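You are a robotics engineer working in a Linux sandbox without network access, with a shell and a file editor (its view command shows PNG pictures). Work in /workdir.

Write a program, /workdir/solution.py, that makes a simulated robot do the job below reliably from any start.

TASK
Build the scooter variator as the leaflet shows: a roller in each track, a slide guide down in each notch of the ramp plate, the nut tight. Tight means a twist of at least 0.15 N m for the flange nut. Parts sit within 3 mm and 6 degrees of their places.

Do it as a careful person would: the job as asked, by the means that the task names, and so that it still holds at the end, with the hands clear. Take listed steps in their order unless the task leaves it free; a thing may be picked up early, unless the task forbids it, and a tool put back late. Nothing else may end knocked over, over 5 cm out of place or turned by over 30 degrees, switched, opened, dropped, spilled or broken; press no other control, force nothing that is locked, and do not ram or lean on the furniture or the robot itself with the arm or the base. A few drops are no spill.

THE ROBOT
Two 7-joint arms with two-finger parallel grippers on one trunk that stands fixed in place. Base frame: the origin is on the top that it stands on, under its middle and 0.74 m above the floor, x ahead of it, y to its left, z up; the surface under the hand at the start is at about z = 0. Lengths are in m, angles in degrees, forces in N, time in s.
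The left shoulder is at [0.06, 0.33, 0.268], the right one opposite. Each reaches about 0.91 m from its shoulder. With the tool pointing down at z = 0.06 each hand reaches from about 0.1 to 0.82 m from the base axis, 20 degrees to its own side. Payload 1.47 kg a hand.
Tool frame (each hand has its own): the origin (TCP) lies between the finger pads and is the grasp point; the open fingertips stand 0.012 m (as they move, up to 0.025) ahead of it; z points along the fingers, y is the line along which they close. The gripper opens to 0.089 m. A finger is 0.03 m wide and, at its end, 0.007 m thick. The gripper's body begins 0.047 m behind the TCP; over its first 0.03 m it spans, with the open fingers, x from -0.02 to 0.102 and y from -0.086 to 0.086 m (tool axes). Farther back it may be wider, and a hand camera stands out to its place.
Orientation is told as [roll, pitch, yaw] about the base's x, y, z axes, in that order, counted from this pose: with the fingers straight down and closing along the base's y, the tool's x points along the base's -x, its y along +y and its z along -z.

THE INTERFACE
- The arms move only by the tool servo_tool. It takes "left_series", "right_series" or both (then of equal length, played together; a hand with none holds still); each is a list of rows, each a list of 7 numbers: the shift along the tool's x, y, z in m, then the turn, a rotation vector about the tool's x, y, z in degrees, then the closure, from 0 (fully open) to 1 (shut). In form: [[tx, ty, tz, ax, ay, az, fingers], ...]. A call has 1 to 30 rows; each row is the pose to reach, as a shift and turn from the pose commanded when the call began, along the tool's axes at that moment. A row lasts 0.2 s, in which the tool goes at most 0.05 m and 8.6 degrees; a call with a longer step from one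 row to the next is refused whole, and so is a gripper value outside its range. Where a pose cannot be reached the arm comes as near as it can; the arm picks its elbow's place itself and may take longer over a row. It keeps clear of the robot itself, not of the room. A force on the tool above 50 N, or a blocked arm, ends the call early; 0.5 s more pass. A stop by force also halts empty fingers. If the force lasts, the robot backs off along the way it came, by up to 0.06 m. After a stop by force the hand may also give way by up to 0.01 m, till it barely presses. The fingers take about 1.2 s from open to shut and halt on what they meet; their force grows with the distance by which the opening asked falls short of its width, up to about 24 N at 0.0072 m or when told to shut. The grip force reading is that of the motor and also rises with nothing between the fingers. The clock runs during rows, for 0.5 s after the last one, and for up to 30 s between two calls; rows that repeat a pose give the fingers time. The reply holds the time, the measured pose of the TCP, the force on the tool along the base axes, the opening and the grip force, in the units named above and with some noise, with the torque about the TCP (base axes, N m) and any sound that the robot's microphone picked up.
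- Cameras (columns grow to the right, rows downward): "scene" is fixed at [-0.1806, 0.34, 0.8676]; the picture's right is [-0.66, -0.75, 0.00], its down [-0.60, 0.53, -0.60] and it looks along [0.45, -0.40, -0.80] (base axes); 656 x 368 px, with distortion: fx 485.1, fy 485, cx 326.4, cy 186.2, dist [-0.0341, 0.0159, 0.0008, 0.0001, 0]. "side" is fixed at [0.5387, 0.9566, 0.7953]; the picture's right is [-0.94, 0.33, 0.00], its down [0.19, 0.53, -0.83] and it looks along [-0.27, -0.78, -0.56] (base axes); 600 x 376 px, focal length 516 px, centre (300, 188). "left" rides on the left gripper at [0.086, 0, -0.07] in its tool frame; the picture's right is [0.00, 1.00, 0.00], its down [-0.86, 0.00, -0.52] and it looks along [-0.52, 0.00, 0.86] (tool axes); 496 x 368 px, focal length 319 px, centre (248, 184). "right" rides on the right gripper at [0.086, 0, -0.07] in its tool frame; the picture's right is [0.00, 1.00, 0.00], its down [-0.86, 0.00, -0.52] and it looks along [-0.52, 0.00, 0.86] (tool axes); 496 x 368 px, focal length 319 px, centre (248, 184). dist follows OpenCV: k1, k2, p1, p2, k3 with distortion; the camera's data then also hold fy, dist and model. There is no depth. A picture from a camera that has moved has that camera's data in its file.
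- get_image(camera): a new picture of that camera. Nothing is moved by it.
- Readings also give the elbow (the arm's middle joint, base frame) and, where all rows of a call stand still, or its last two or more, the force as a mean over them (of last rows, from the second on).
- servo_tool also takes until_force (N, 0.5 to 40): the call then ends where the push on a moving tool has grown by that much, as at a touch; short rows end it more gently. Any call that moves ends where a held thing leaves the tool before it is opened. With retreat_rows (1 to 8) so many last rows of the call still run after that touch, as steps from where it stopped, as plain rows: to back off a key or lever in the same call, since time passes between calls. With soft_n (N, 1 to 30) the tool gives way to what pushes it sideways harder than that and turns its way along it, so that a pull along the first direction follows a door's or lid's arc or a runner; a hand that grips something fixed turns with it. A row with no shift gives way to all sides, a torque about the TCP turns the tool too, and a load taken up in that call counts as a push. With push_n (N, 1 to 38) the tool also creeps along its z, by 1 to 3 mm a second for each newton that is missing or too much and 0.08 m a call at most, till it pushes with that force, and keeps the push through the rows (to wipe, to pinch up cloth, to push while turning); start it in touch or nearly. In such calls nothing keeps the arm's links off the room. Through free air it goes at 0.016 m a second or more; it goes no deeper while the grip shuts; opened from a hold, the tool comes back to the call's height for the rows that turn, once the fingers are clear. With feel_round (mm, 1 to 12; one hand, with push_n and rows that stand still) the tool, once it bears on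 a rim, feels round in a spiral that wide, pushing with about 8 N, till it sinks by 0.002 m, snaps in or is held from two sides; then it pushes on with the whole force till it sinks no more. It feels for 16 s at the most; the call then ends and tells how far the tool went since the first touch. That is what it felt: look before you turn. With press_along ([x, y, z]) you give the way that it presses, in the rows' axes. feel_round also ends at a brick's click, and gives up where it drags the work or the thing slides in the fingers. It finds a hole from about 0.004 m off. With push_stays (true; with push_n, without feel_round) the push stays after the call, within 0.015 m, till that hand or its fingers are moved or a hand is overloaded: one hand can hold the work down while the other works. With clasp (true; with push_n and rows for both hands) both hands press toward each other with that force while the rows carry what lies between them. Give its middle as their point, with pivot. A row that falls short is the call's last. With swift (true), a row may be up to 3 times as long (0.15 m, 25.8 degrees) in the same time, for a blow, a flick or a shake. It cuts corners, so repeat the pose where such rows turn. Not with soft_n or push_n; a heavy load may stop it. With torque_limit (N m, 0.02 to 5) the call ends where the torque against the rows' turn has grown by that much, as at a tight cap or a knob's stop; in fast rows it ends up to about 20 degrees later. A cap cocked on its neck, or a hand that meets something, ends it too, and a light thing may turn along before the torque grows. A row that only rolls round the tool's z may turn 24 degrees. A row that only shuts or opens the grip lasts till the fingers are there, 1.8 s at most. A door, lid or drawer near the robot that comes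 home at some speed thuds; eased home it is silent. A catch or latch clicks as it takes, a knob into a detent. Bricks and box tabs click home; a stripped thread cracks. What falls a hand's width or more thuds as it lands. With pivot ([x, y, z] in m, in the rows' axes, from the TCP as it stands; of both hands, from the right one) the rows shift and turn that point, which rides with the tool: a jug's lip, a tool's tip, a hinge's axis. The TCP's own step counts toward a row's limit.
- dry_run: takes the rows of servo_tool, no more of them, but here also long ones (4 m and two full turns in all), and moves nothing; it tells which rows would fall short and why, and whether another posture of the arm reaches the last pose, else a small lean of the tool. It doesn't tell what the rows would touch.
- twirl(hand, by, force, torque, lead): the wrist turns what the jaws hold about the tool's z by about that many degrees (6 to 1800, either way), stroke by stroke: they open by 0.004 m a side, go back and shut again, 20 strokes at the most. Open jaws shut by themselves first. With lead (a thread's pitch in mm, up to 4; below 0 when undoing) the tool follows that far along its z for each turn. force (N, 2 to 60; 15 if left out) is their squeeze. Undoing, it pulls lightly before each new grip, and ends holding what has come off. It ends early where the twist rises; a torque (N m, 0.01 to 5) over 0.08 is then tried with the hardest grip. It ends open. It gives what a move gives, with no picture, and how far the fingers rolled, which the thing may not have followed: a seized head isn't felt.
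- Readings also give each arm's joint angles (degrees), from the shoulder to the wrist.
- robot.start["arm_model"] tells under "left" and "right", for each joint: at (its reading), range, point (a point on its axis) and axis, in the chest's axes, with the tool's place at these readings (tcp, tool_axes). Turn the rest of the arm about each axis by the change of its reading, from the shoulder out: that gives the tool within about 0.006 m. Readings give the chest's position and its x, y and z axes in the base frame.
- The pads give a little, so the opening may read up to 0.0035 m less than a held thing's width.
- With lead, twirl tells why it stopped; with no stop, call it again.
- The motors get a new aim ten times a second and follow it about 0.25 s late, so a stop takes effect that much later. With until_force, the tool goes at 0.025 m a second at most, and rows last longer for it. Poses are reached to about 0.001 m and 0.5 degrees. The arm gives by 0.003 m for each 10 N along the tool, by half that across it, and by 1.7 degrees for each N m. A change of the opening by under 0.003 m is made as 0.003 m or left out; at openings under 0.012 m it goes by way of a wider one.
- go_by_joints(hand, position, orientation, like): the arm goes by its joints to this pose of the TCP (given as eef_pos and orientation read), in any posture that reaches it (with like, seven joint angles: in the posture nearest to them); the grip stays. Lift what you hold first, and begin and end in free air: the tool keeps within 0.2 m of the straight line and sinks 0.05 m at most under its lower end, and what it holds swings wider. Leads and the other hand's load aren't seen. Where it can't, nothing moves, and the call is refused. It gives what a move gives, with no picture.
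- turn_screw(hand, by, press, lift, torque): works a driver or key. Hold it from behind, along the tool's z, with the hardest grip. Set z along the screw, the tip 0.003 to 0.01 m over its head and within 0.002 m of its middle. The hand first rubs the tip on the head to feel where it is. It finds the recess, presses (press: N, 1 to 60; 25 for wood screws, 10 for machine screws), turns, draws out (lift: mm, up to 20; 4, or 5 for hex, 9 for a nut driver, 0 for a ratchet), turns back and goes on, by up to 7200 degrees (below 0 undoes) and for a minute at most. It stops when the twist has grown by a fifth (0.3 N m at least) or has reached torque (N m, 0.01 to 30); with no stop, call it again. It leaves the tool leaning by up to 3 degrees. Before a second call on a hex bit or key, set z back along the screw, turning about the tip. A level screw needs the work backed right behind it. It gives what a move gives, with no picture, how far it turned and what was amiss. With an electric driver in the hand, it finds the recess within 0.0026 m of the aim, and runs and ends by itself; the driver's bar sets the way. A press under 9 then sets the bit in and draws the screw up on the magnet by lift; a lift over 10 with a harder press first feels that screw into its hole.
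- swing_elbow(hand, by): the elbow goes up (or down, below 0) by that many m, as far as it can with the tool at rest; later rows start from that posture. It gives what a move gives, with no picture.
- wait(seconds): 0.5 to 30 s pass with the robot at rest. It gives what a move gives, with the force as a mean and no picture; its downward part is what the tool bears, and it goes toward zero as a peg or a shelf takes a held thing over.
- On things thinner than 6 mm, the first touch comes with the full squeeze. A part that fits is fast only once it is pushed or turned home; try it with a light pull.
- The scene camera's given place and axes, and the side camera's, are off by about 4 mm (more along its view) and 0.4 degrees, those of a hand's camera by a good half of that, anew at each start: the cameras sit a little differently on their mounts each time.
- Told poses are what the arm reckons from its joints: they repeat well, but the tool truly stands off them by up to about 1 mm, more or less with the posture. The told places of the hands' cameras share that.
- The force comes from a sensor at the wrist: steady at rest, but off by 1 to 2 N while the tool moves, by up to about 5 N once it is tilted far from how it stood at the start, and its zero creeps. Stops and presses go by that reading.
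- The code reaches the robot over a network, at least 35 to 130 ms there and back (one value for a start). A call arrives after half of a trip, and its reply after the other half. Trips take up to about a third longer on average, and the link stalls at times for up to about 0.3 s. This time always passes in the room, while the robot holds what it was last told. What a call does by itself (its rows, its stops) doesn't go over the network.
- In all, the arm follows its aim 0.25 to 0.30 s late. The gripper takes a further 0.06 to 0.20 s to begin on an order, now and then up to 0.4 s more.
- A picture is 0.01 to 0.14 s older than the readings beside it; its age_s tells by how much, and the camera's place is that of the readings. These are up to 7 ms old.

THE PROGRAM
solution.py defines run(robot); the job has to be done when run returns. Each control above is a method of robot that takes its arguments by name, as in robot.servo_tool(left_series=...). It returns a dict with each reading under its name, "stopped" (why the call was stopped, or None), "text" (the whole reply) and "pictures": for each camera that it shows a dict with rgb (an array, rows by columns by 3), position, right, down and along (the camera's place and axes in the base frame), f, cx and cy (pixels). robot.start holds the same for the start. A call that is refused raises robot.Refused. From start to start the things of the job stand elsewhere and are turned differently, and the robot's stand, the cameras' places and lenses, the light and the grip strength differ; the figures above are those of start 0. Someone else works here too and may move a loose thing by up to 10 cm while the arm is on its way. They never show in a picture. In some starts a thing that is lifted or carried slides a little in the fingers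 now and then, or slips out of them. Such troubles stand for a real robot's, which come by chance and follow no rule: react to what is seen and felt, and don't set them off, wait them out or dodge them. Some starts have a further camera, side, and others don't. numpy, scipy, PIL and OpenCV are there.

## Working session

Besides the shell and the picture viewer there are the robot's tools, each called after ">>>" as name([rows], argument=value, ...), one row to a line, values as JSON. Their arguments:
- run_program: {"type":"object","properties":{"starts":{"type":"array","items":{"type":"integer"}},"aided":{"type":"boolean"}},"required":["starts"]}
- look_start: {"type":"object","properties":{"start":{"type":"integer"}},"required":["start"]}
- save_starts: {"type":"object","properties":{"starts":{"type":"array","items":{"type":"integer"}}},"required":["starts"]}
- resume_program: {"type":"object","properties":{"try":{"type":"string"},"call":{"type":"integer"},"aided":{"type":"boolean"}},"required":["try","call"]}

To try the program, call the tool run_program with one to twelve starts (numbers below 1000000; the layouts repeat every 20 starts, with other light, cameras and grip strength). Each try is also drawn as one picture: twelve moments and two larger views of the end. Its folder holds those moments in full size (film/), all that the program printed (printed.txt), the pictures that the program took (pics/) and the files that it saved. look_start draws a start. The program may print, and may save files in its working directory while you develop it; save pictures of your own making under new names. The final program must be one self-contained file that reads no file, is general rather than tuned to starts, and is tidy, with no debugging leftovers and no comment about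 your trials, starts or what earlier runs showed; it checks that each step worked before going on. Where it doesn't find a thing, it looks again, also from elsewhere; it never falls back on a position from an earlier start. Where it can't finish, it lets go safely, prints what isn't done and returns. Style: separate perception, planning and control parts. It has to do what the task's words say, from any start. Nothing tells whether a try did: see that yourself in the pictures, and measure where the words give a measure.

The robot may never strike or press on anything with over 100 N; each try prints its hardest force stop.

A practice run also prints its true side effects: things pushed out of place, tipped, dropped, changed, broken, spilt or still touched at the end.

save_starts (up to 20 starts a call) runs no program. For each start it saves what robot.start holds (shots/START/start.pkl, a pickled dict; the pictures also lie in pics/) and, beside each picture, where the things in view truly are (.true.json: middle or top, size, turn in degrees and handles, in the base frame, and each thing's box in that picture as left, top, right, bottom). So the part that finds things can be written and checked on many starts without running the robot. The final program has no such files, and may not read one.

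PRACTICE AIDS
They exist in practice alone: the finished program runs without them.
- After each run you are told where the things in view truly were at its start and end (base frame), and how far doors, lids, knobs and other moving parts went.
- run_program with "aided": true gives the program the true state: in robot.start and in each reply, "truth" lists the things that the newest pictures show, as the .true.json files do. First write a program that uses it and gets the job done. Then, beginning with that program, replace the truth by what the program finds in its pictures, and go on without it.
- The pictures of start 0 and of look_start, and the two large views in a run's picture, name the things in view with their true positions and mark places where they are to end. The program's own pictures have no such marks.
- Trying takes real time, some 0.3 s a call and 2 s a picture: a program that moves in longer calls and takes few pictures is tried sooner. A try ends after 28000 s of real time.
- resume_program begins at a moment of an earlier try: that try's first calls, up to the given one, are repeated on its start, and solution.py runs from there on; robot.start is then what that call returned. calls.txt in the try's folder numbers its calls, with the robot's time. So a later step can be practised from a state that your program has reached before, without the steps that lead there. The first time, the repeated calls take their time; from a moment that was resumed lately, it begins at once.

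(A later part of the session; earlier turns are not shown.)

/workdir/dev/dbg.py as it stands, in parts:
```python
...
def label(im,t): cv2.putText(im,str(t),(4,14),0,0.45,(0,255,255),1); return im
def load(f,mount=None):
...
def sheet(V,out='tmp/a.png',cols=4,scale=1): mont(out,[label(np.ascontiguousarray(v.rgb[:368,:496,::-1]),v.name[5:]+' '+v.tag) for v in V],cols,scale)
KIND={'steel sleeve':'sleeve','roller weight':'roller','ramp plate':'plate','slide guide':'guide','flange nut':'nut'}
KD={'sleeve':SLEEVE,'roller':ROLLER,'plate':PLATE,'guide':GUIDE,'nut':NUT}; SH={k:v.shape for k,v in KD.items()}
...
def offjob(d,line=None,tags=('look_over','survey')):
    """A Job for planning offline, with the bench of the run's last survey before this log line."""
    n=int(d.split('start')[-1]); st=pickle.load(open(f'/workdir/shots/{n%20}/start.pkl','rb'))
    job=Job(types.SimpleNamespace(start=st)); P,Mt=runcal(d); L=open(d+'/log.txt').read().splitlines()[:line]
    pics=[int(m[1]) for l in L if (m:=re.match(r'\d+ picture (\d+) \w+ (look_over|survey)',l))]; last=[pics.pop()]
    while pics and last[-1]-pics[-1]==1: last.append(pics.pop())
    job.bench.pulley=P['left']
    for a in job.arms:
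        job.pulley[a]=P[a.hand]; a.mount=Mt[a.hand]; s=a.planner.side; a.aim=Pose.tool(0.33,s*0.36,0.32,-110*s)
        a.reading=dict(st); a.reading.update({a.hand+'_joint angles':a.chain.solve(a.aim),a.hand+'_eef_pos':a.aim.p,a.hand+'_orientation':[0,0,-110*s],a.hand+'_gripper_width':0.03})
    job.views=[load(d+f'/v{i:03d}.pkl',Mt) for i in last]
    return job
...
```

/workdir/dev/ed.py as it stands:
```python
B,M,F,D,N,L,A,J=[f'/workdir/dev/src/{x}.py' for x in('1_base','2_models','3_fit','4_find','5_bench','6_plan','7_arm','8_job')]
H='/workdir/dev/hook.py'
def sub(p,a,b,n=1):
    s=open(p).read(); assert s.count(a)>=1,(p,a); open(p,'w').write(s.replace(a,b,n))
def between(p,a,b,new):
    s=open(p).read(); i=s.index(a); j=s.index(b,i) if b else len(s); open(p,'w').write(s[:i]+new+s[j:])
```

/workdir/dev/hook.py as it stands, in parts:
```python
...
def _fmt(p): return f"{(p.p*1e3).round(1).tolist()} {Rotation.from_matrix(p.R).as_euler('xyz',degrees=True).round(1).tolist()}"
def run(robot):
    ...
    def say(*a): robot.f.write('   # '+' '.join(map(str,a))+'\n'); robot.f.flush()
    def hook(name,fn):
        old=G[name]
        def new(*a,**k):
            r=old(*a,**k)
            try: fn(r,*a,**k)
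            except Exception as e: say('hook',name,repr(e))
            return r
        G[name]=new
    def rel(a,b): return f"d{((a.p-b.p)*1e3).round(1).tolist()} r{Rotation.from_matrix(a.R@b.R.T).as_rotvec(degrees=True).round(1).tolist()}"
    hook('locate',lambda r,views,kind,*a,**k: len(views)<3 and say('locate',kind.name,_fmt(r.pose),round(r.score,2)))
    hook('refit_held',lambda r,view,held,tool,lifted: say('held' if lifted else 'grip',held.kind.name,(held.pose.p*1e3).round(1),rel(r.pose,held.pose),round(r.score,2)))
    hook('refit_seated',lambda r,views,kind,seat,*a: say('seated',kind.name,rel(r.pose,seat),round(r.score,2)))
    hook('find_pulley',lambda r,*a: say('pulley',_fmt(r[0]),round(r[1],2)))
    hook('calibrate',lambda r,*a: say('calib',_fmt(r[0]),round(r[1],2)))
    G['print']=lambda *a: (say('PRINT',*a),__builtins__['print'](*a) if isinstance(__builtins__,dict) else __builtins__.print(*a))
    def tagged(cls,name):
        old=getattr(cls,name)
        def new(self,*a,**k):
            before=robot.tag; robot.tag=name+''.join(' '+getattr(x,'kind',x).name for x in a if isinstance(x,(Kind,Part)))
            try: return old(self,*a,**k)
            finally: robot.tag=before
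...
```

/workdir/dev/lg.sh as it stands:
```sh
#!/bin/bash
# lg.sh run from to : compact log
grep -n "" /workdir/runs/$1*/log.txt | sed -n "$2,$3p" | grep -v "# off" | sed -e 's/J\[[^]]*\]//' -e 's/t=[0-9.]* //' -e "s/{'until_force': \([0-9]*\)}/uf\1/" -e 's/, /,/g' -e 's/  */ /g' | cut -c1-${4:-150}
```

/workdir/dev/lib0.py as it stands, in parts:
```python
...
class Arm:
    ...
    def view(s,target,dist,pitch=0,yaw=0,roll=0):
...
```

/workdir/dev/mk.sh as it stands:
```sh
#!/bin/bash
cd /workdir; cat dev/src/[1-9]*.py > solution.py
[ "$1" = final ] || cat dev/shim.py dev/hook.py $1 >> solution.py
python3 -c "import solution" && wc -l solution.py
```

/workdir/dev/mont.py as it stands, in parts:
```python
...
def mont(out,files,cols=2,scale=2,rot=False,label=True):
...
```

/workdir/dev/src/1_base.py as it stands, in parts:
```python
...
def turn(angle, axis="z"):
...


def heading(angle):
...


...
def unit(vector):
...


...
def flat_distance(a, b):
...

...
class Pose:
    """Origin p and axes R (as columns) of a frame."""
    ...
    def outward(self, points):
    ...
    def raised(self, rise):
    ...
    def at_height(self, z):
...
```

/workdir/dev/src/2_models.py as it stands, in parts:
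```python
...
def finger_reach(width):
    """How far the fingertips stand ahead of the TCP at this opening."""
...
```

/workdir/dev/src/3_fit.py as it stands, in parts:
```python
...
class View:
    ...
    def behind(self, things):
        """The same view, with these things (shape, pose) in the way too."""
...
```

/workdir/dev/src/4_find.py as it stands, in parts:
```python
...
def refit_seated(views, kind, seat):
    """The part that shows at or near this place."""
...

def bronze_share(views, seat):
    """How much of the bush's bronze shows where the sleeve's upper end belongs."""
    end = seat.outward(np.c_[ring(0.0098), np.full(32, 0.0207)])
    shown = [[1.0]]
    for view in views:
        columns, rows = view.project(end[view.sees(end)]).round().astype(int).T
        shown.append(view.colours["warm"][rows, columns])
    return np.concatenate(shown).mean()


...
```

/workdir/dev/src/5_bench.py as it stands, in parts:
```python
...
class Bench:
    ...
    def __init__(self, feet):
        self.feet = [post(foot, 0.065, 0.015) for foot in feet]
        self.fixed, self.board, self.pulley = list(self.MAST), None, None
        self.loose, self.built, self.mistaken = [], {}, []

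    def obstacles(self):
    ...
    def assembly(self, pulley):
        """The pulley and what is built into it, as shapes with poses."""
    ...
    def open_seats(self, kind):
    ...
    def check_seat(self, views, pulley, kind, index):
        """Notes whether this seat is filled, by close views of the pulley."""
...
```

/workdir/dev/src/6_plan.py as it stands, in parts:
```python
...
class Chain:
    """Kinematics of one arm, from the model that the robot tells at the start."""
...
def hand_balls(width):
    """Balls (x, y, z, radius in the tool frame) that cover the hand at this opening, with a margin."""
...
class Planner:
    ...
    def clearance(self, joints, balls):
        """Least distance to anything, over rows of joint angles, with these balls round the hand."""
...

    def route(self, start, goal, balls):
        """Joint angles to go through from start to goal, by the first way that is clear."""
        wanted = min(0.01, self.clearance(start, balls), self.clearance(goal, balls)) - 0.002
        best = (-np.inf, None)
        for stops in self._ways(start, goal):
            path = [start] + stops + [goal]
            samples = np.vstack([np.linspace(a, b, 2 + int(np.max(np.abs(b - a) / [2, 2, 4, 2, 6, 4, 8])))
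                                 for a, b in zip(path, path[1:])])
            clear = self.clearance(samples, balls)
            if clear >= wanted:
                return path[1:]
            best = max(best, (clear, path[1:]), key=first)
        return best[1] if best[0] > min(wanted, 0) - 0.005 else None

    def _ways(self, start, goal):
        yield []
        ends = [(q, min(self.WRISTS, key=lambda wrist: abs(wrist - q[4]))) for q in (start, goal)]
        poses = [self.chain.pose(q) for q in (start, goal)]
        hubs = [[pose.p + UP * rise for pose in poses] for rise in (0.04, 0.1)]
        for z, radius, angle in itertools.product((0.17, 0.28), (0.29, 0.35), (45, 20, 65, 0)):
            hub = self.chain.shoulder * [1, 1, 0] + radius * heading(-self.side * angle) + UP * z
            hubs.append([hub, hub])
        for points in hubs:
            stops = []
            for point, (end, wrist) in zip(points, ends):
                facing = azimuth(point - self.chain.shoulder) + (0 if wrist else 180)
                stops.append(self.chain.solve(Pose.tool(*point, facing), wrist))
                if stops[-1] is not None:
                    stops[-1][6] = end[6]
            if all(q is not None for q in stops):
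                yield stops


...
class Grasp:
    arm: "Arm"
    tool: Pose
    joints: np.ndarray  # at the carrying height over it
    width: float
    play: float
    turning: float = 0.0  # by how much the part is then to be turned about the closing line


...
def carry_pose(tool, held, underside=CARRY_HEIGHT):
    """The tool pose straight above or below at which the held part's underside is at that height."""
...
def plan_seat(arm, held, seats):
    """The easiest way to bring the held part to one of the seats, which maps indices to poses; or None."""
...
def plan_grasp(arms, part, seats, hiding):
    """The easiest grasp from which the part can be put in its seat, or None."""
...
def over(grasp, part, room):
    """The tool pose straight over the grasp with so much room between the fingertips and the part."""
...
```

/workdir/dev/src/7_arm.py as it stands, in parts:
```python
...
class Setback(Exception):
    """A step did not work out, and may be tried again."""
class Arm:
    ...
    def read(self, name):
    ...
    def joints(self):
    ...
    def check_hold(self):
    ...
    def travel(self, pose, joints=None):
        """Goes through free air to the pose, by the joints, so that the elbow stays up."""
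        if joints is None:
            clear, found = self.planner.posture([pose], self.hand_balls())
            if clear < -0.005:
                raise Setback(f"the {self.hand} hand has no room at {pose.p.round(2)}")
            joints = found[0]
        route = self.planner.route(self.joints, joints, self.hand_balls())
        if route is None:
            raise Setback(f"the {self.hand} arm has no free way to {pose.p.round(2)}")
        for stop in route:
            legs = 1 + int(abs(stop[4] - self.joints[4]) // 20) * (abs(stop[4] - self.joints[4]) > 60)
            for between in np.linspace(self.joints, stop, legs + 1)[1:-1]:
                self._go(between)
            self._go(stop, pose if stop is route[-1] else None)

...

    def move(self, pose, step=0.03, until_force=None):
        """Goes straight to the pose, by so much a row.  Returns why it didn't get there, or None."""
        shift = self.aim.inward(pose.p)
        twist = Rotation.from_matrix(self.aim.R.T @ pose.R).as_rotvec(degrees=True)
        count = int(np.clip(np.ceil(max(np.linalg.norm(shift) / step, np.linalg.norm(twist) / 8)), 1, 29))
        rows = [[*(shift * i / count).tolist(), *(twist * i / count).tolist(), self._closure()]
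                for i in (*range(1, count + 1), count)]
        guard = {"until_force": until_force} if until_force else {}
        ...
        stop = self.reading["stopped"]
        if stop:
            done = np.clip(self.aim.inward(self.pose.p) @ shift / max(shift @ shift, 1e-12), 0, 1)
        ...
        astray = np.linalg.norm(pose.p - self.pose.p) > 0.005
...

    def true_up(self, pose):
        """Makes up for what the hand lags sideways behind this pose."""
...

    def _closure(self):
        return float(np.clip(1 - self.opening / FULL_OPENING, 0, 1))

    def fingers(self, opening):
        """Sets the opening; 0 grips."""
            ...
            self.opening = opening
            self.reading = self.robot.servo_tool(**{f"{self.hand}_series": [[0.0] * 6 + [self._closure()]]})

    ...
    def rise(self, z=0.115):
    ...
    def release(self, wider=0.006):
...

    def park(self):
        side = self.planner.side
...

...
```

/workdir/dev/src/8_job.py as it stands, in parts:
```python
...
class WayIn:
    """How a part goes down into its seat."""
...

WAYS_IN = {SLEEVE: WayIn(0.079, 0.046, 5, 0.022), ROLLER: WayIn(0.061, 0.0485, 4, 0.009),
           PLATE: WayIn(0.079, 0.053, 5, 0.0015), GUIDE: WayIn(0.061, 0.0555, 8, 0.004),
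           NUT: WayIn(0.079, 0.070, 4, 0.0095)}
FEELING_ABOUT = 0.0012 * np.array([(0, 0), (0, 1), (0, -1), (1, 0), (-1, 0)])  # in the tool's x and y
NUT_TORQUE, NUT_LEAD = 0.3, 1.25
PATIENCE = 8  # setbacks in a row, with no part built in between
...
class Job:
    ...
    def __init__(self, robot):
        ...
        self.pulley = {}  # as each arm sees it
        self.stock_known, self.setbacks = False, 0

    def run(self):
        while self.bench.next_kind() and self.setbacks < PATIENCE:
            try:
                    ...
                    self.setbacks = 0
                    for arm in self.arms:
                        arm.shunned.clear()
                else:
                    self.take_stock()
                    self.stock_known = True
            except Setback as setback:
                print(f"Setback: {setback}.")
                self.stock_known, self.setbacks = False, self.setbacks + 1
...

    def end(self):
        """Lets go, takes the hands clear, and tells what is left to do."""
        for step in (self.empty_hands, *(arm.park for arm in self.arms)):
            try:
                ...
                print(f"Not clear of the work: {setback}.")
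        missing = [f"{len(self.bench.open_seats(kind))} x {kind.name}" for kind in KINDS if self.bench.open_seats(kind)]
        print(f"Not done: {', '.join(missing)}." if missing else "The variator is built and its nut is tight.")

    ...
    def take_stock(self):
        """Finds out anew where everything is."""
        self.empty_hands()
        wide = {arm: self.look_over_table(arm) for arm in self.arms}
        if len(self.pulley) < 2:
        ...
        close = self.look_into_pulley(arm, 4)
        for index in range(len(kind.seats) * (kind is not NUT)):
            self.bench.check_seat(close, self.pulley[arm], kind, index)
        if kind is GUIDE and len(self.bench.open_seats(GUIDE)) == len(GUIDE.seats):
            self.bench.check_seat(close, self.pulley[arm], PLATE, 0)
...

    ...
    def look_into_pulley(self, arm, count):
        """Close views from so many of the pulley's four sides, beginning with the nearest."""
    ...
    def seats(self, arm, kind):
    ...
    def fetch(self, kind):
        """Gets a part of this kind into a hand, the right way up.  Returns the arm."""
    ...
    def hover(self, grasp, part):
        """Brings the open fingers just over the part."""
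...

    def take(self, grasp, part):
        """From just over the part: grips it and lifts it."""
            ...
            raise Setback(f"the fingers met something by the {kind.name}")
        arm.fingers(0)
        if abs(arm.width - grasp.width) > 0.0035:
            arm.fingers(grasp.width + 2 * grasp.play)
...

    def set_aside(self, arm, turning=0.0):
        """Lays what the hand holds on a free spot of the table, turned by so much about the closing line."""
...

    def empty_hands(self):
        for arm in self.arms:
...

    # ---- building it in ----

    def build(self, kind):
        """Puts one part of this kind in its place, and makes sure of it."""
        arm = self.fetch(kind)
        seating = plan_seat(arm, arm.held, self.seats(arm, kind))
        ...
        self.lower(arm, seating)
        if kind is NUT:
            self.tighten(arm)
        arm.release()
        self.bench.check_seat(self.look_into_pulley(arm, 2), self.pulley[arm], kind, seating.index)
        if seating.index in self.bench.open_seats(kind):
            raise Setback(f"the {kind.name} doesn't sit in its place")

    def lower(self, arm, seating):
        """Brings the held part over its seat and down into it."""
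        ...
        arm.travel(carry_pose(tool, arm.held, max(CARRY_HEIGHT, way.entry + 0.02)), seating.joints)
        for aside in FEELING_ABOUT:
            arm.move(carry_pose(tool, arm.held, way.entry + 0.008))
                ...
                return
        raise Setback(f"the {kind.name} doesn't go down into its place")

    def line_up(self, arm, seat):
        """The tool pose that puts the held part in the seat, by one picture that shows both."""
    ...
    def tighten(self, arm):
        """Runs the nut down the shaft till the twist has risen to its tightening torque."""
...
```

>>> resume_program(try="020_start7", call=328)

```text
start 7: the program ran to its end; ended at 457 s after 3 calls; force stops 0; side effects: va guide0 is still touched; picture: runs/024_start7/film.png
truly, at the start (base frame, m): steel sleeve middle [0.32, -0.102, 0.021], turned 63.0 degrees; roller weight middle [0.198, 0.219, 0.016], turned 27.0 degrees; roller weight middle [0.218, 0.18, 0.016], turned 27.0 degrees; roller weight middle [0.238, 0.141, 0.016], turned 27.0 degrees; roller weight middle [0.249, 0.245, 0.016], turned -153.0 degrees; roller weight middle [0.269, 0.206, 0.016], turned -153.0 degrees; roller weight middle [0.289, 0.167, 0.016], turned -153.0 degrees; ramp plate middle [0.388, -0.255, 0.007], turned -58.0 degrees; slide guide middle [0.347, 0.383, 0.009], turned 15.0 degrees; slide guide middle [0.483, 0.119, 0.009], turned 158.0 degrees; slide guide middle [0.473, -0.044, 0.009], turned -165.0 degrees; flange nut middle [0.135, -0.033, 0.006], turned -34.0 degrees; roller board middle [0.243, 0.193, 0.004], turned -63.0 degrees; leaflet middle [0.619, -0.063, 0.133], turned -93.0 degrees; new brake pad middle [0.395, 0.556, 0.031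], turned -90.0 degrees; pad stand middle [0.395, 0.58, 0.01], turned -90.0 degrees
truly, at the end (base frame, m): ramp plate middle [0.355, -0.01, 0.057], turned -60.0 degrees; slide guide middle [0.377, -0.047, 0.071], turned -60.0 degrees; slide guide middle [0.483, 0.119, 0.009], turned 158.0 degrees; slide guide middle [0.313, -0.01, 0.053], turned -180.0 degrees; flange nut middle [0.135, -0.033, 0.006], turned -34.0 degrees; leaflet middle [0.619, -0.063, 0.133], turned -93.0 degrees; roller board middle [0.243, 0.193, 0.004], turned -63.0 degrees
["stopped in row 7 (left hand): the force on the tool changed by as much as was asked; the commanded pose now lies on the row's line, as far along as the tool got", 452.2, [0.3761, -0.0471, 0.0899], [-0.1, 0.6, 0.1]]
[None, 454.4, [0.3762, -0.047, 0.0817], [-4.5, 5.4, 7.9], [-3.38, 4.15, 4.93]]
[None, 455.4, [0.3762, -0.047, 0.0817], [-4.6, 5.5, 7.8], [-4.54, 5.52, 7.98]]
[None, 456.6, [0.3767, -0.0476, 0.0981], [-0.1, 0.0, 0.0], [-0.16, 0.25, -0.01]]
```

```bash
cd /workdir && sed -n '122,137p' runs/020_start13/log.txt | grep -v "# off" | cut -c1-420 | sed -e 's/\([0-9]\.[0-9][0-9][0-9]\)[0-9]*/\1/g'; dev/lg.sh 020_start11 376 412 200 | grep -v go_by
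```

```text
86 t=143.0 go_by l [0.530, 0.388, 0.329] [-64.6, 13.2, 125.5] F[0.4, -0.3, 0.6] w=0.088 J[-24, -29, 16, 146, -93, 14, 33]   
87 t=144.1 go_by l [0.508, 0.337, 0.262] [-56.9, -3.7, 103.4] F[0.3, -0.3, 0.5] w=0.088 J[-26, -26, 18, 149, -110, 1, 25]   
88 t=145.4 go_by l [0.445, 0.307, 0.188] [-39.7, -13.6, 78.4] F[0.0, -0.3, 0.4] w=0.088 J[-35, -25, 25, 151, -126, -15, 17]   
89 t=146.6 go_by l [0.350, 0.305, 0.134] [-18.7, -12.8, 52.0] F[0.0, -0.3, 0.2] w=0.088 J[-39, -23, 29, 153, -145, -29, 12]   
90 t=147.8 go_by l [0.242, 0.334, 0.114] [-0.1, 0.0, 30.1] F[0.2, 0.0, 0.7] w=0.088 J[-43, -20, 33, 154, -164, -44, 7]   
91 t=149.6 servo l [0.242, 0.334, 0.114] [0.0, 0.0, 30.0] F[0.1, 0.2, 0.3] w=0.027 J[-43, -20, 33, 154, -165, -44, 7]   
92 picture 28 left examine roller
   # locate roller [245.0, 334.2, 15.6] [90.0, 0.0, 174.3] 0.58
93 go_by_joints REFUSED it found no way there; nothing moved {'hand': 'left', 'position': [0.242, 0.334, 0.214], 'like': [-42.553, -30.801, 27.052, 144.612, -165.0, -64.139, 7.1], 'orientation': [0.000, -6.394e-06, 32.653]}
94 go_by_joints REFUSED it found no way there; nothing moved {'hand': 'left', 'position': [0.247, 0.336, 0.163], 'like': [-42.776, -25.200, 30.076, 149.406, -164.8, -53.819, 7.1], 'orientation': [0.124, 0.057, 31.371]}
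95 t=151.1 go_by l [0.246, 0.336, 0.139] [0.0, 0.0, 30.4] F[-0.1, 0.1, 0.2] w=0.027 J[-43, -22, 31, 152, -165, -49, 7]   
96 go_by_joints REFUSED it found no way there; nothing moved {'hand': 'left', 'position': [0.247, 0.336, 0.163], 'like': [-42.776, -25.200, 30.076, 149.406, -164.8, -53.819, 7.1], 'orientation': [0.124, 0.057, 31.371]}
97 go_by_joints REFUSED it found no way there; nothing moved {'hand': 'left', 'position': [0.247, 0.336, 0.151], 'like': [-42.838, -23.800, 30.738, 150.603, -164.7, -51.209, 6.9], 'orientation': [0.044, 0.026, 30.939]}
   # PRINT Setback: the left arm cannot go on: it found no way there; nothing moved.
98 t=152.4 go_by l [0.354, 0.3, 0.156] [-14.8, -17.4, 33.9] F[-0.2, 0.0, 0.4] w=0.027 J[-39, -24, 29, 150, -146, -34, -4]   
99 t=153.6 go_by l [0.448, 0.290, 0.213] [-28.7, -33.6, 45.3] F[0.1, -0.2, 0.7] w=0.027 J[-34, -27, 26, 148, -127, -19, -15]   
377:243 servo r [0.2941,0.2317,0.1351] [0.1,0.0,149.9] F[-0.3,0.1,0.1] w=0.0283 
378:244 picture 69 right examine slide guide
379: # locate slide guide [261.0,252.8,8.5] [0.0,0.0,104.8] 0.56
381:246 servo r [0.261,0.2527,0.0619] [0.2,0.0,104.5] F[-0.4,-0.1,0.3] w=0.0283 uf8 
383:247 picture 70 right examine slide guide
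384: # locate slide guide [266.4,250.3,17.8] [-2.4,-2.4,103.1] 0.2
385: # PRINT Setback: the slide guide isn't where it was seen.
386:248 servo r [0.2608,0.2523,0.1149] [0.1,0.0,104.5] F[-0.4,0.0,0.1] w=0.0283 
390:251 picture 71 left look_over_table
392:253 picture 72 left look_over_table
394:255 picture 73 left look_over_table
396:257 picture 74 right look_over_table
398:259 picture 75 right look_over_table
400:261 picture 76 right look_over_table
402:263 picture 77 right look_into_pulley
404:265 picture 78 right look_into_pulley
406:267 picture 79 right look_into_pulley
408:269 picture 80 right look_into_pulley
409: # seated slide guide d[2.8,0.2,0.2] r[-0.0,0.0,0.5] 0.09
410: # seated slide guide d[0.6,0.4,0.6] r[0.9,0.9,0.2] 0.55
411: # seated slide guide d[2.4,0.2,0.5] r[0.4,0.6,1.4] 0.1
412: # loose [('flange',[222,-84,8],0.45),('slide ',[339,286,9],0.6),('slide ',[188,80,9],0.54)]
```

```bash
cd /workdir && cat > tmp/t5.py <<'E'
exec(open('dev/dbg.py').read())
st=pickle.load(open('shots/0/start.pkl','rb')); out=[]
for f in sorted(glob.glob('runs/01[5-9]*/log.txt')+glob.glob('runs/020*/log.txt')):
    n=int(f.split('start')[1].split('/')[0]); st=pickle.load(open(f'shots/{n%20}/start.pkl','rb')); C={h[0]:Chain(st,h) for h in('left','right')}
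    for l in open(f):
        if m:=re.match(r'\d+ t=\S+ (\w+) (\w) (\[.*?\]) (\[.*?\]) .* w=(\S+) J(\[.*?\])',l): h,p,o,w,ok=m[2],eval(m[3]),eval(m[4]),float(m[5]),'ok'
        elif m:=re.match(r'\d+ go_by_joints REFUSED.*?(\{.*)',l): k=eval(m[1]); h,p,o,w,ok=k['hand'][0],k['position'],k['orientation'],0.03,'REF'
        else: continue
        T=Pose(np.array(p),turn(o,'xyz')@DOWN); b=hand_balls(w); d=np.linalg.norm(T.outward(b[:,:3])-C[h].shoulder,axis=1)-b[:,3]
        if d.min()<0.11: out.append((round(d.min(),3),ok,int(d.argmin()),f[5:-8],h,np.round(p,3).tolist(),round(o[2])))
seen=set()
for o in sorted(out):
    k=(o[0],o[1],o[3])
    if k not in seen: seen.add(k); print(*o)
E
python3 tmp/t5.py | head -40
```

```text
0.072 ok 21 018_start4 r [0.193, -0.283, 0.133] 88
0.075 REF 21 018_start4 r [0.193, -0.283, 0.116] 111
0.076 REF 21 018_start4 r [0.193, -0.283, 0.117] 118
0.076 ok 21 018_start4 r [0.193, -0.283, 0.116] 103
0.077 ok 21 018_start4 r [0.193, -0.284, 0.117] 88
0.078 ok 21 018_start4 r [0.192, -0.283, 0.115] 90
0.08 ok 44 018_start4 l [0.175, 0.24, 0.123] -2
0.082 ok 44 018_start4 l [0.176, 0.24, 0.122] 0
0.083 ok 44 018_start4 r [0.192, -0.284, 0.116] 58
0.086 ok 44 018_start4 l [0.175, 0.241, 0.115] 0
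0.086 ok 44 020_start13 l [0.24, 0.29, 0.124] -7
0.087 REF 44 020_start13 l [0.243, 0.335, 0.215] 33
0.088 ok 21 017_start1 r [0.156, -0.214, 0.117] 113
0.088 ok 46 018_start5 l [0.229, 0.297, 0.124] 169
0.089 REF 44 020_start13 l [0.247, 0.337, 0.164] 31
0.089 ok 46 018_start5 l [0.231, 0.297, 0.123] 168
0.092 REF 44 020_start13 l [0.247, 0.337, 0.151] 31
0.093 ok 44 017_start1 r [0.159, -0.216, 0.115] 90
0.095 ok 44 020_start13 l [0.246, 0.336, 0.139] 30
0.099 ok 44 020_start13 l [0.234, 0.248, 0.125] -6
0.1 ok 46 020_start13 l [0.245, 0.335, 0.124] 176
0.101 ok 46 018_start7 l [0.196, 0.221, 0.114] 180
0.102 ok 44 017_start2 r [0.262, -0.267, 0.143] 25
0.102 ok 44 018_start8 r [0.238, -0.262, 0.115] 0
0.102 ok 47 018_start4 r [0.193, -0.284, 0.059] 88
0.103 ok 44 017_start2 r [0.263, -0.268, 0.144] 28
0.103 ok 44 018_start8 r [0.238, -0.262, 0.115] 0
0.103 ok 47 018_start4 r [0.193, -0.284, 0.058] 58
0.104 ok 44 018_start9 r [0.246, -0.276, 0.118] 37
0.104 ok 44 020_start13 l [0.243, 0.334, 0.115] 30
0.105 ok 46 018_start5 l [0.23, 0.297, 0.064] 168
0.107 ok 44 020_start7 l [0.197, 0.222, 0.115] 0
0.107 ok 47 018_start4 l [0.175, 0.24, 0.062] -2
0.108 ok 44 018_start5 l [0.228, 0.298, 0.115] 30
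0.109 ok 21 020_start7 l [0.197, 0.22, 0.124] 27
0.109 ok 43 018_start7 l [0.196, 0.218, 0.124] -153
0.109 ok 47 018_start4 r [0.193, -0.283, 0.046] 58
0.11 ok 21 020_start7 l [0.198, 0.22, 0.124] 27
```

```bash
cd /workdir && cat > tmp/ed1.py <<'E'
exec(open('dev/ed.py').read())
# routes
between(L,'    def route(self','    def _ways','''    def routes(self, start, goal, balls):
        """Lists of joint angles to go through from start to goal: the clear ones, then one that barely is."""
        wanted = min(0.01, self.clearance(start, balls), self.clearance(goal, balls)) - 0.002
        tight = []
        for stops in self._ways(start, goal):
            path = [start] + stops + [goal]
            samples = np.vstack([np.linspace(a, b, 2 + int(np.max(np.abs(b - a) / [2, 2, 4, 2, 6, 4, 8])))
                                 for a, b in zip(path, path[1:])])
            clear = self.clearance(samples, balls)
            if clear >= wanted:
                yield path[1:]
            elif clear > min(wanted, 0) - 0.005:
                tight.append((clear, path[1:]))
        yield from map(second, sorted(tight, key=first)[-1:])

''')
between(A,'        route = self.planner.route(','    def move(','''        for tried in range(5):
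            routes = self.planner.routes(self.joints, joints, self.hand_balls())
            route = next(itertools.islice(routes, tried, None), None)
            if route and all(self._leg(stop, pose if stop is route[-1] else None) for stop in route):
                return
        raise Setback(f"the {self.hand} arm has no free way to {pose.p.round(2)}")

    def _leg(self, joints, pose):
        """One leg of a route; the wrist turns over in short steps."""
        turning = abs(joints[4] - self.joints[4])
        steps = np.linspace(self.joints, joints, 2 + int(turning // 20) * (turning > 60))[1:-1]
        return all(self._go(step) for step in steps) and self._go(joints, pose)

    def _go(self, joints, pose=None, splits=3):
        """Goes to these joint angles, by halves if the robot refuses.  Returns whether it got there."""
        pose = pose or self.chain.pose(joints)
        try:
            self.reading = self.robot.go_by_joints(
                hand=self.hand, position=pose.p.tolist(), like=joints.tolist(),
                orientation=Rotation.from_matrix(pose.R @ DOWN).as_euler("xyz", degrees=True).tolist())
        except self.robot.Refused:
            halfway = (self.joints + joints) / 2
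            return splits > 0 and self._go(halfway, None, splits - 1) and self._go(joints, pose, splits - 1)
        self.aim = self.pose if self.reading["stopped"] else pose
        if self.reading["stopped"]:
            raise Setback(self.reading["stopped"])
        return True

    def _servo(self, steps, **options):
        """Plays rows of (shift, turn) with the fingers as they are set.  Returns why it was stopped, or None."""
        closure = np.clip(1 - self.opening / FULL_OPENING, 0, 1)
        rows = np.c_[steps, np.full(len(steps), closure)].tolist()
        self.reading = self.robot.servo_tool(**{f"{self.hand}_series": rows}, **options)
        return self.reading["stopped"]

''')
between(A,'        rows = [[*(shift','        if stop:','''        steps = np.outer([*range(1, count + 1), count], np.r_[shift, twist] / count)
        stop = self._servo(steps, **({"until_force": until_force} if until_force else {}))
''')
between(A,'    def _closure','    def fingers','''    def feel_round(self, millimetres):
        """Presses down and feels round in a spiral so wide, till what the hand holds sinks in."""
        stop = self._servo(np.zeros((2, 6)), push_n=8, feel_round=millimetres)
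        self.aim = Pose(self.pose.p - (0.0 if stop else 0.003) * UP, self.aim.R)

''')
sub(A,'''            self.reading = self.robot.servo_tool(**{f"{self.hand}_series": [[0.0] * 6 + [self._closure()]]})''','''            self._servo(np.zeros((1, 6)))''')
# lower
sub(J,'''WAYS_IN = {SLEEVE: WayIn(0.079, 0.046, 5, 0.022), ROLLER: WayIn(0.061, 0.0485, 4, 0.009),
           PLATE: WayIn(0.079, 0.053, 5, 0.0015), GUIDE: WayIn(0.061, 0.0555, 8, 0.004),
           NUT: WayIn(0.079, 0.070, 4, 0.0095)}
FEELING_ABOUT = 0.0012 * np.array([(0, 0), (0, 1), (0, -1), (1, 0), (-1, 0)])  # in the tool's x and y
''','''WAYS_IN = {SLEEVE: WayIn(0.079, 0.046, 6, 0.022), ROLLER: WayIn(0.061, 0.0485, 8, 0.009),
           PLATE: WayIn(0.079, 0.053, 6, 0.0015), GUIDE: WayIn(0.061, 0.0555, 10, 0.004),
           NUT: WayIn(0.079, 0.070, 4, 0.0095)}
''')
between(J,'        for aside in FEELING_ABOUT','        raise Setback(f"the {kind.name} doesn\'t go down','''        bottom = way.lowest + finger_reach(kind.width)

        def is_down():
            arm.check_hold()
            return (arm.pose @ arm.held.pose).p[2] < seating.pose.p[2] + way.slack

        for spiral in (2, 3, 4):
            arm.move(carry_pose(tool, arm.held, way.entry + 0.008))
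            arm.check_hold()
            tool = self.line_up(arm, seating.pose)
            arm.move(carry_pose(tool, arm.held, way.entry), until_force=8)
            arm.true_up(tool)
            stop = arm.move(arm.aim.at_height(bottom), 0.002, way.force)
            if is_down() or not stop:
                return
            arm.feel_round(spiral)
            if is_down():
                arm.rise(bottom)
                return
''')
# take
sub(J,'''        if abs(arm.width - grasp.width) > 0.0035:''','''        if not grasp.width * (0.82 if grasp.to_build else 0.5) < arm.width < grasp.width + 0.0035:''')
sub(L,'''    turning: float = 0.0  # by how much the part is then to be turned about the closing line
''','''    turning: float = None  # if the part is only to be laid down again: its turn about the closing line

    @property
    def to_build(self):
        return self.turning is None
''')
E
python3 tmp/ed1.py; grep -h "servo.*w=0.0[12]" runs/02*/log.txt runs/01[78]*/log.txt | grep -c .; grep -h -B2 "# grip" runs/020*/log.txt runs/01[678]*/log.txt | grep -o "w=[0-9.]*\|grip [a-z]*" | paste - - | sort -k3,3 -k1,1 | awk '{if(!($3 in lo))lo[$3]=$1; hi[$3]=$1} END{for(k in lo)print k,lo[k],hi[k]}'
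```

```text
1903
ramp w=0.0268 w=0.0281
flange w=0.0187 w=0.0194
roller w=0.0147 w=0.0152
slide w=0.0158 w=0.0161
sleeve w=0.0235 w=0.0241
```

```bash
cd /workdir && cat > tmp/ed1.py <<'E'
exec(open('dev/ed.py').read())
sub(D,'def bronze_share','''def nut_on_shaft(views, seat):
    """The nut, if it shows anywhere on the shaft's thread; or None."""
    nut = max((refit_seated(views, NUT, seat.raised(rise)) for rise in (0, 0.0025, 0.005, 0.007)), key=by_score)
    return nut if nut.score > 0.25 and flat_distance(nut.pose.p, seat.p) < 0.002 and nut.lean < 8 else None


def bronze_share''')
sub(N,'''        self.loose, self.built, self.mistaken = [], {}, []
''','''        self.loose, self.built = [], {}  # parts; poses in the pulley's frame by (kind, index of the seat)
        self.mistaken = []               # parts that a closer look didn't bear out
        self.started_nut = None          # the nut, if it is on the shaft but not known to be tight
''')
between(J,'        for index in range(len(kind.seats) * (kind is not NUT))','        if kind is GUIDE and len','''        if kind is NUT:
            seen = [view.behind(self.bench.assembly(self.pulley[arm])) for view in close]
            self.bench.started_nut = nut_on_shaft(seen, self.pulley[arm] @ NUT.seats[0])
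        else:
            for index in range(len(kind.seats)):
                self.bench.check_seat(close, self.pulley[arm], kind, index)
''')
between(J,'    def take(self','        arm.fingers(0)','''    def straddle(self, grasp, part):
        """From just over the part: brings the open fingers down on both sides of it."""
        arm = grasp.arm
        arm.fingers(grasp.width + 2 * grasp.play)
        arm.move(over(grasp, part, 0.007))
        if arm.move(grasp.tool, until_force=6) and arm.pose.p[2] > grasp.tool.p[2] + 0.002:
            raise Setback(f"the fingers met something by the {part.kind.name}")

    def take(self, grasp, part):
        """From just over the part: grips it and lifts it."""
        arm, tool, kind = grasp.arm, grasp.tool, part.kind
        self.straddle(grasp, part)
''')
between(J,'    def empty_hands','    # ---- building','''    def empty_hand(self, arm):
        if arm.held and arm.width > 0.005:
            arm.rise(carry_pose(arm.aim, arm.held).p[2])
            self.set_aside(arm)
        arm.held = None

''')
sub(J,'''        self.empty_hands()
''','''        for arm in self.arms:
            self.empty_hand(arm)
''')
between(J,'        for step in (self.empty_hands','        missing =','''        for step, arm in itertools.product((self.empty_hand, Arm.let_go, Arm.park), self.arms):
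            try:
                step(arm)
            except self.troubles as trouble:
                print(f"Trouble in clearing the {arm.hand} hand: {trouble}.")
''')
sub(J,'except Setback as setback:\n                print(f"Setback: {setback}.")','except self.troubles as trouble:\n                print(f"Setback: {trouble}.")')
sub(J,'''        self.stock_known, self.setbacks = False, 0

''','''        self.stock_known, self.setbacks = False, 0
        self.troubles = (Setback, robot.Refused, ValueError, IndexError)  # the last two from pictures that show nothing

''')
sub(A,'    def park(self)','''    def let_go(self):
        """Lowers what the hand still holds onto whatever is below it."""
        if self.held:
            self.move(carry_pose(self.aim, self.held, 0.0), until_force=4)
            self.release()

    def park(self)''')
between(J,'        arm = self.fetch(kind)','    def lower(','''        arm, index = (self.reach_started_nut(), 0) if self.bench.started_nut else self.put_in(kind)
        if kind is NUT:
            self.tighten(arm)
        arm.release()
        self.bench.check_seat(self.look_into_pulley(arm, 2), self.pulley[arm], kind, index)
        if index in self.bench.open_seats(kind):
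            raise Setback(f"the {kind.name} doesn't sit in its place")

    def put_in(self, kind):
        """Fetches a part and lowers it into a seat.  Returns the arm that holds it there, and the seat's index."""
        arm = self.fetch(kind)
        seating = plan_seat(arm, arm.held, self.seats(arm, kind))
        if seating is None:
            raise Setback(f"the {kind.name} can't be brought to its place")
        self.lower(arm, seating)
        return arm, seating.index

    def reach_started_nut(self):
        """Brings open fingers round the nut on the shaft.  Returns their arm."""
        nut = self.bench.started_nut
        grasp = plan_grasp(self.arms, nut, {arm: self.seats(arm, NUT) for arm in self.arms}, [TABLE])
        if grasp is None:
            raise Setback("no hand can take the nut on the shaft")
        self.hover(grasp, nut)
        self.straddle(grasp, nut)
        return grasp.arm

''')
sub('/workdir/dev/dbg.py','types.SimpleNamespace(start=st)','types.SimpleNamespace(start=st,Refused=KeyError)')
sub(H,"    hook('find_pulley'","    hook('plan_turn',lambda r,*a: say('turn',r and (r.arm.hand,_fmt(r.tool),round(r.width,4),r.play,r.turning)))\n    hook('find_pulley'")
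sub(H,"len(views)<3 and say('locate'","len(views)<5 and say('locate' if len(views)<3 else 'stray'")
E
python3 tmp/ed1.py; cat > dev/drops.py <<'E'

# deliberate drops, to exercise the recovery
PLAN={'sleeve':['table'],'roller':['table','pulley',None,'path',None,'pulley'],'ramp plate':['table'],'slide guide':['table','pulley',None,'table',None,'path'],'flange nut':['table','pulley']}
_lower=Job.lower
def _dropping(self,arm,seating):
    kind=arm.held.kind; mode=PLAN[kind.name].pop(0) if PLAN[kind.name] else None
    if mode:
        rng=np.random.default_rng(int(arm.reading['t']*10)); r=arm.robot; goal=arm.chain.pose(seating.joints)
        if mode=='pulley':
            arm.travel(goal,seating.joints); arm.move(Pose(goal.p+np.r_[rng.uniform(-.015,.015,2),0.012],goal.R))
            if kind in (NUT,SLEEVE): arm.move(Pose(goal.p+0.028*heading(rng.uniform(0,360))+0.012*UP,goal.R))
        if mode=='path': arm.move(Pose(arm.aim.p+unit((goal.p-arm.aim.p)*[1,1,0])*0.03,arm.aim.R))
        r.f.write(f'   # DROP {kind.name} {mode} {arm.pose.p}\n')
        v=rng.normal(0,0.006 if mode!='pulley' else 0.002,2); c=1-(arm.width+0.02)/0.089; tw=rng.normal(0,3)
        r.servo_tool(**{arm.hand+'_series':[[v[0]*i,v[1]*i,0,0,tw*i,0,c] for i in (1,2,3)]})
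        arm.reading=r.servo_tool(**{arm.hand+'_series':[[0,0,0,0,0,0,1]]}); arm.aim=arm.pose
        arm.check_hold()
    _lower(self,arm,seating)
Job.lower=_dropping
E
dev/mk.sh dev/drops.py
```

```text
1734 solution.py
```

>>> run_program(starts=[15,17], aided=true)

```text
start 15: the program ran to its end; ended at 1239 s after 652 calls; force stops 0; side effects: none; picture: runs/025_start15/film.png
truly, at the start (base frame, m): steel sleeve middle [0.235, 0.012, 0.021], turned 3.0 degrees; roller weight middle [0.31, 0.22, 0.016], turned -6.0 degrees; roller weight middle [0.306, 0.176, 0.016], turned -6.0 degrees; roller weight middle [0.301, 0.132, 0.016], turned -6.0 degrees; roller weight middle [0.367, 0.214, 0.016], turned 174.0 degrees; roller weight middle [0.363, 0.17, 0.016], turned 174.0 degrees; roller weight middle [0.358, 0.127, 0.016], turned 174.0 degrees; ramp plate middle [0.253, -0.265, 0.007], turned -156.0 degrees; slide guide middle [0.124, 0.005, 0.009], turned 67.0 degrees; slide guide middle [0.423, 0.097, 0.009], turned 123.0 degrees; slide guide middle [0.417, 0.25, 0.009], turned 81.0 degrees; flange nut middle [0.409, -0.187, 0.006], turned -64.0 degrees; leaflet middle [0.593, -0.041, 0.133], turned -86.0 degrees; roller board middle [0.334, 0.173, 0.004], turned -96.0 degrees; new brake pad middle [0.395, 0.556, 0.031], turned -90.0 degrees
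truly, at the end (base frame, m): steel sleeve middle [0.355, -0.01, 0.029], turned 44.0 degrees; roller weight middle [0.379, -0.024, 0.04], turned -30.0 degrees; roller weight middle [0.353, -0.045, 0.047], turned 43.0 degrees; roller weight middle [0.379, 0.004, 0.04], turned 29.0 degrees; roller weight middle [0.516, 0.507, 0.01], turned -138.0 degrees; roller weight middle [0.329, -0.027, 0.047], turned -17.0 degrees; roller weight middle [0.331, 0.004, 0.04], turned 152.0 degrees; ramp plate middle [0.253, -0.265, 0.007], turned -156.0 degrees; slide guide middle [0.124, 0.005, 0.009], turned 67.0 degrees; slide guide middle [0.423, 0.097, 0.009], turned 123.0 degrees; slide guide middle [0.417, 0.25, 0.009], turned 81.0 degrees; flange nut middle [0.409, -0.187, 0.006], turned -64.0 degrees; new brake pad middle [0.395, 0.556, 0.031], turned -90.0 degrees; roller board middle [0.334, 0.173, 0.004], turned -96.0 degrees; pad stand middle [0.395, 0.58, 0.01], turned -90.0 degrees
Setback: the sleeve slipped out of the fingers.
Setback: the roller slipped out of the fingers.
Setback: the roller slipped out of the fingers.
Setback: the roller slipped out of the fingers.
Setback: the roller slipped out of the fingers.
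Setback: the roller doesn't go down into its place.
Setback: no roller is in sight.
Setback: no roller is in sight.
Setback: no roller is in sight.
Setback: no roller is in sight.
Setback: no roller is in sight.
Setback: no roller is in sight.
Setback: no roller is in sight.
Setback: no roller is in sight.
Not done: 3 x roller, 1 x ramp plate, 3 x slide guide, 1 x flange nut.

start 17: the program ran to its end; ended at 1841 s after 1167 calls; force stops 0; side effects: none; picture: runs/025_start17/film.png
truly, at the start (base frame, m): steel sleeve middle [0.291, 0.176, 0.021], turned -173.0 degrees; roller weight middle [0.379, 0.243, 0.016], turned -10.0 degrees; roller weight middle [0.371, 0.199, 0.016], turned -10.0 degrees; roller weight middle [0.364, 0.156, 0.016], turned -10.0 degrees; roller weight middle [0.435, 0.233, 0.016], turned 170.0 degrees; roller weight middle [0.428, 0.19, 0.016], turned 170.0 degrees; roller weight middle [0.42, 0.147, 0.016], turned 170.0 degrees; ramp plate middle [0.295, -0.234, 0.007], turned -110.0 degrees; slide guide middle [0.247, 0.091, 0.009], turned 138.0 degrees; slide guide middle [0.448, -0.1, 0.009], turned -3.0 degrees; slide guide middle [0.482, 0.067, 0.009], turned 108.0 degrees; flange nut middle [0.191, 0.09, 0.006], turned 47.0 degrees; roller board middle [0.399, 0.195, 0.004], turned -100.0 degrees; leaflet middle [0.618, -0.002, 0.133], turned -87.0 degrees
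truly, at the end (base frame, m): steel sleeve middle [0.355, -0.01, 0.029], turned -175.0 degrees; roller weight middle [0.379, 0.004, 0.04], turned 31.0 degrees; roller weight middle [0.042, 0.063, 0.01], turned -153.0 degrees; roller weight middle [0.132, 0.317, 0.01], turned 170.0 degrees; roller weight middle [0.323, 0.007, 0.047], turned 159.0 degrees; roller weight middle [0.331, -0.023, 0.04], turned 29.0 degrees; roller weight middle [0.379, -0.024, 0.04], turned 150.0 degrees; ramp plate middle [0.295, -0.234, 0.007], turned -110.0 degrees; slide guide middle [0.247, 0.091, 0.009], turned 138.0 degrees; slide guide middle [0.448, -0.1, 0.009], turned -3.0 degrees; slide guide middle [0.482, 0.067, 0.009], turned 108.0 degrees; flange nut middle [0.191, 0.09, 0.006], turned 47.0 degrees; roller board middle [0.399, 0.195, 0.004], turned -100.0 degrees; pad pin middle [0.275, 0.596, 0.016], turned -88.0 degrees; pin rest middle [0.275, 0.594, 0.007], turned -90.0 degrees
Setback: the sleeve slipped out of the fingers.
Setback: the roller slipped out of the fingers.
Setback: the roller slipped out of the fingers.
Setback: the roller slipped out of the fingers.
Setback: the roller slipped out of the fingers.
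Setback: the roller doesn't go down into its place.
Setback: the roller doesn't go down into its place.
Setback: the roller doesn't go down into its place.
Setback: the left arm has no free way to [0.14 0.32 0.12].
Setback: the left arm has no free way to [0.14 0.31 0.12].
Setback: no hand can take the roller.
Setback: the left arm has no free way to [0.14 0.31 0.12].
Setback: the left arm has no free way to [0.14 0.32 0.12].
Setback: the left arm has no free way to [0.14 0.31 0.12].
Setback: the left arm has no free way to [0.14 0.31 0.12].
Setback: the left arm has no free way to [0.14 0.31 0.12].
Not done: 3 x roller, 1 x ramp plate, 3 x slide guide, 1 x flange nut.
```

```bash
cd /workdir && for r in 15 17; do grep -n "DROP\|PRINT\|# stray\|# turn\|# loose" runs/025_start$r/log.txt | sed -e "s/('ramp p'[^)]*),* *//; s/('slide '[^)]*),* *//g; s/('flange'[^)]*),* *//" -e 's/   # //' -e "s/'roller', //g" -e 's/, /,/g' | cut -c1-170 | head -38; echo; done
cat > tmp/t6.py <<'E'
exec(open('dev/dbg.py').read())
ims=[]
for d in ('runs/025_start15','runs/025_start17'):
    fs=[f for f in sorted(glob.glob(d+'/v*.pkl')) if pickle.load(open(f,'rb'))['tag'].startswith('look_into')][-4:]
    ims+=[label(np.ascontiguousarray(load(f).rgb[20:300,100:400,::-1]),f[9:]) for f in fs]
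mont('tmp/a.png',ims,4,1.3)
E
python3 tmp/t6.py
```

```text
34:loose [([367,215,16],0.6),([310,220,16],0.57),([305,176,16],0.56),([363,171,16],0.47),([358,127,16],0.45),([301,133,16],0.43),('sleeve',[233,14,21],0.53),]
53:DROP sleeve table [0.2347 0.0125 0.1444]
56:PRINT Setback: the sleeve slipped out of the fingers.
79:loose [([367,215,16],0.71),([305,176,16],0.7),([310,221,16],0.69),([362,172,16],0.46),([300,133,16],0.44),([358,127,16],0.44),('sleeve',[219,-16,12],0.44),]
87:turn ('right','[220.6,-17.4,32.0] [180.0,29.6,63.1]',np.float64(0.024),0.006,78)
162:DROP roller table [0.3658 0.2146 0.1237]
165:PRINT Setback: the roller slipped out of the fingers.
193:loose [([305,176,16],0.69),([310,220,16],0.68),([366,213,16],0.63),([363,171,16],0.46),([358,126,16],0.45),([301,133,16],0.42),]
215:DROP roller pulley [ 0.3805 -0.0194  0.1357]
218:PRINT Setback: the roller slipped out of the fingers.
264:loose [([309,220,16],0.55),([365,213,16],0.51),([357,126,16],0.5),([362,171,16],0.48),([300,132,16],0.5),]
265:stray roller [353.3,-44.9,43.7] [93.9,0.2,-1.3] 0.22
325:DROP roller path [0.3616 0.1826 0.1225]
328:PRINT Setback: the roller slipped out of the fingers.
355:loose [([359,126,16],0.44),([362,170,16],0.43),([301,132,16],0.4),]
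356:stray roller [353.2,-44.8,45.8] [94.6,0.3,0.1] 0.25
413:DROP roller pulley [ 0.3217 -0.0372  0.135 ]
416:PRINT Setback: the roller slipped out of the fingers.
444:loose [([299,132,16],0.42),]
445:stray roller [353.1,-44.8,45.9] [93.1,0.4,0.4] 0.24
446:stray roller [324.9,-28.5,46.0] [-2.6,-1.4,-9.4] 0.2
447:stray roller [316.2,10.2,46.8] [91.7,-0.2,75.3] 0.18
496:PRINT Setback: the roller doesn't go down into its place.
552:loose [([314,-150,10],0.5),]
553:stray roller [352.2,-46.9,46.0] [95.2,-0.0,16.6] 0.22
554:stray roller [318.8,7.9,50.3] [93.9,-0.3,71.3] 0.16
590:PRINT Setback: no roller is in sight.
617:loose []
618:stray roller [328.2,-25.9,46.2] [90.6,0.0,102.8] 0.25
619:stray roller [319.3,8.8,50.1] [83.2,0.8,159.0] 0.2
620:PRINT Setback: no roller is in sight.
666:loose []
667:stray roller [328.8,-27.4,47.2] [98.3,-0.2,26.9] 0.29
668:stray roller [323.9,5.4,49.8] [90.2,-0.2,152.4] 0.17
669:PRINT Setback: no roller is in sight.
713:loose []
714:stray roller [329.5,-28.2,42.0] [4.7,0.8,-0.3] 0.22
715:stray roller [318.1,10.3,43.8] [-0.2,-1.6,-3.4] 0.19

34:loose [([435,234,16],0.66),([428,190,16],0.62),([420,147,16],0.58),([364,157,16],0.56),([378,243,16],0.52),([371,200,16],0.52),('sleeve',[291,176,21],0.69),]
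53:DROP sleeve table [0.291  0.1769 0.1433]
56:PRINT Setback: the sleeve slipped out of the fingers.
79:loose [([371,200,16],0.66),([435,234,16],0.65),([378,243,16],0.61),([428,191,16],0.6),([420,148,16],0.6),([364,157,16],0.58),('sleeve',[294,136,13],0.49),]
88:turn ('left','[293.1,135.6,27.8] [-180.0,0.0,-95.2]',np.float64(0.024),0.006,0)
117:turn ('left','[245.7,181.7,31.2] [-180.0,33.4,-95.5]',np.float64(0.024),0.006,88)
194:DROP roller table [0.3701 0.1994 0.1238]
197:PRINT Setback: the roller slipped out of the fingers.
224:loose [([378,243,16],0.64),([435,234,16],0.67),([427,190,16],0.62),([420,147,16],0.59),([364,157,16],0.59),]
246:DROP roller pulley [ 0.377  -0.0032  0.1353]
249:PRINT Setback: the roller slipped out of the fingers.
295:loose [([420,147,16],0.63),([427,190,16],0.62),([363,156,16],0.6),([378,243,16],0.57),]
296:stray roller [324.8,7.1,45.8] [0.4,2.8,4.4] 0.22
356:DROP roller path [0.4175 0.1611 0.1237]
359:PRINT Setback: the roller slipped out of the fingers.
386:loose [([378,243,16],0.62),([364,157,16],0.57),([422,155,16],0.57),]
387:stray roller [324.3,7.0,45.5] [-5.0,-1.2,6.5] 0.23
448:DROP roller pulley [0.3312 0.0127 0.1357]
451:PRINT Setback: the roller slipped out of the fingers.
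479:loose [([130,317,10],0.58),([422,155,16],0.58),]
480:stray roller [324.6,6.9,45.5] [-3.0,-0.2,3.1] 0.23
539:PRINT Setback: the roller doesn't go down into its place.
595:loose [([249,224,10],0.56),([131,317,10],0.51),]
596:stray roller [323.9,6.8,46.0] [1.1,3.5,10.1] 0.24
666:PRINT Setback: the roller doesn't go down into its place.
720:loose [([131,317,10],0.53),([191,-45,10],0.54),]
721:stray roller [322.8,8.6,46.6] [0.6,1.1,-2.1] 0.18
780:PRINT Setback: the roller doesn't go down into its place.
836:loose [([131,317,10],0.53),([199,-50,10],0.55),]
837:stray roller [322.9,6.8,43.4] [0.6,-2.2,0.2] 0.16
880:turn ('left','[143.5,315.0,31.2] [180.0,35.0,-11.8]',np.float64(0.0148),0.006,0)
922:PRINT Setback: the left arm has no free way to [0.14 0.32 0.12].
949:loose [([130,316,10],0.56),]
950:stray roller [323.7,7.3,44.6] [86.9,0.5,70.1] 0.17
958:turn ('left','[143.7,314.8,31.2] [180.0,35.0,-11.5]',np.float64(0.0148),0.006,0)
1000:PRINT Setback: the left arm has no free way to [0.14 0.31 0.12].
1045:loose [([130,317,10],0.53),]
1046:stray roller [322.8,7.9,44.2] [91.9,-0.0,58.5] 0.17
```

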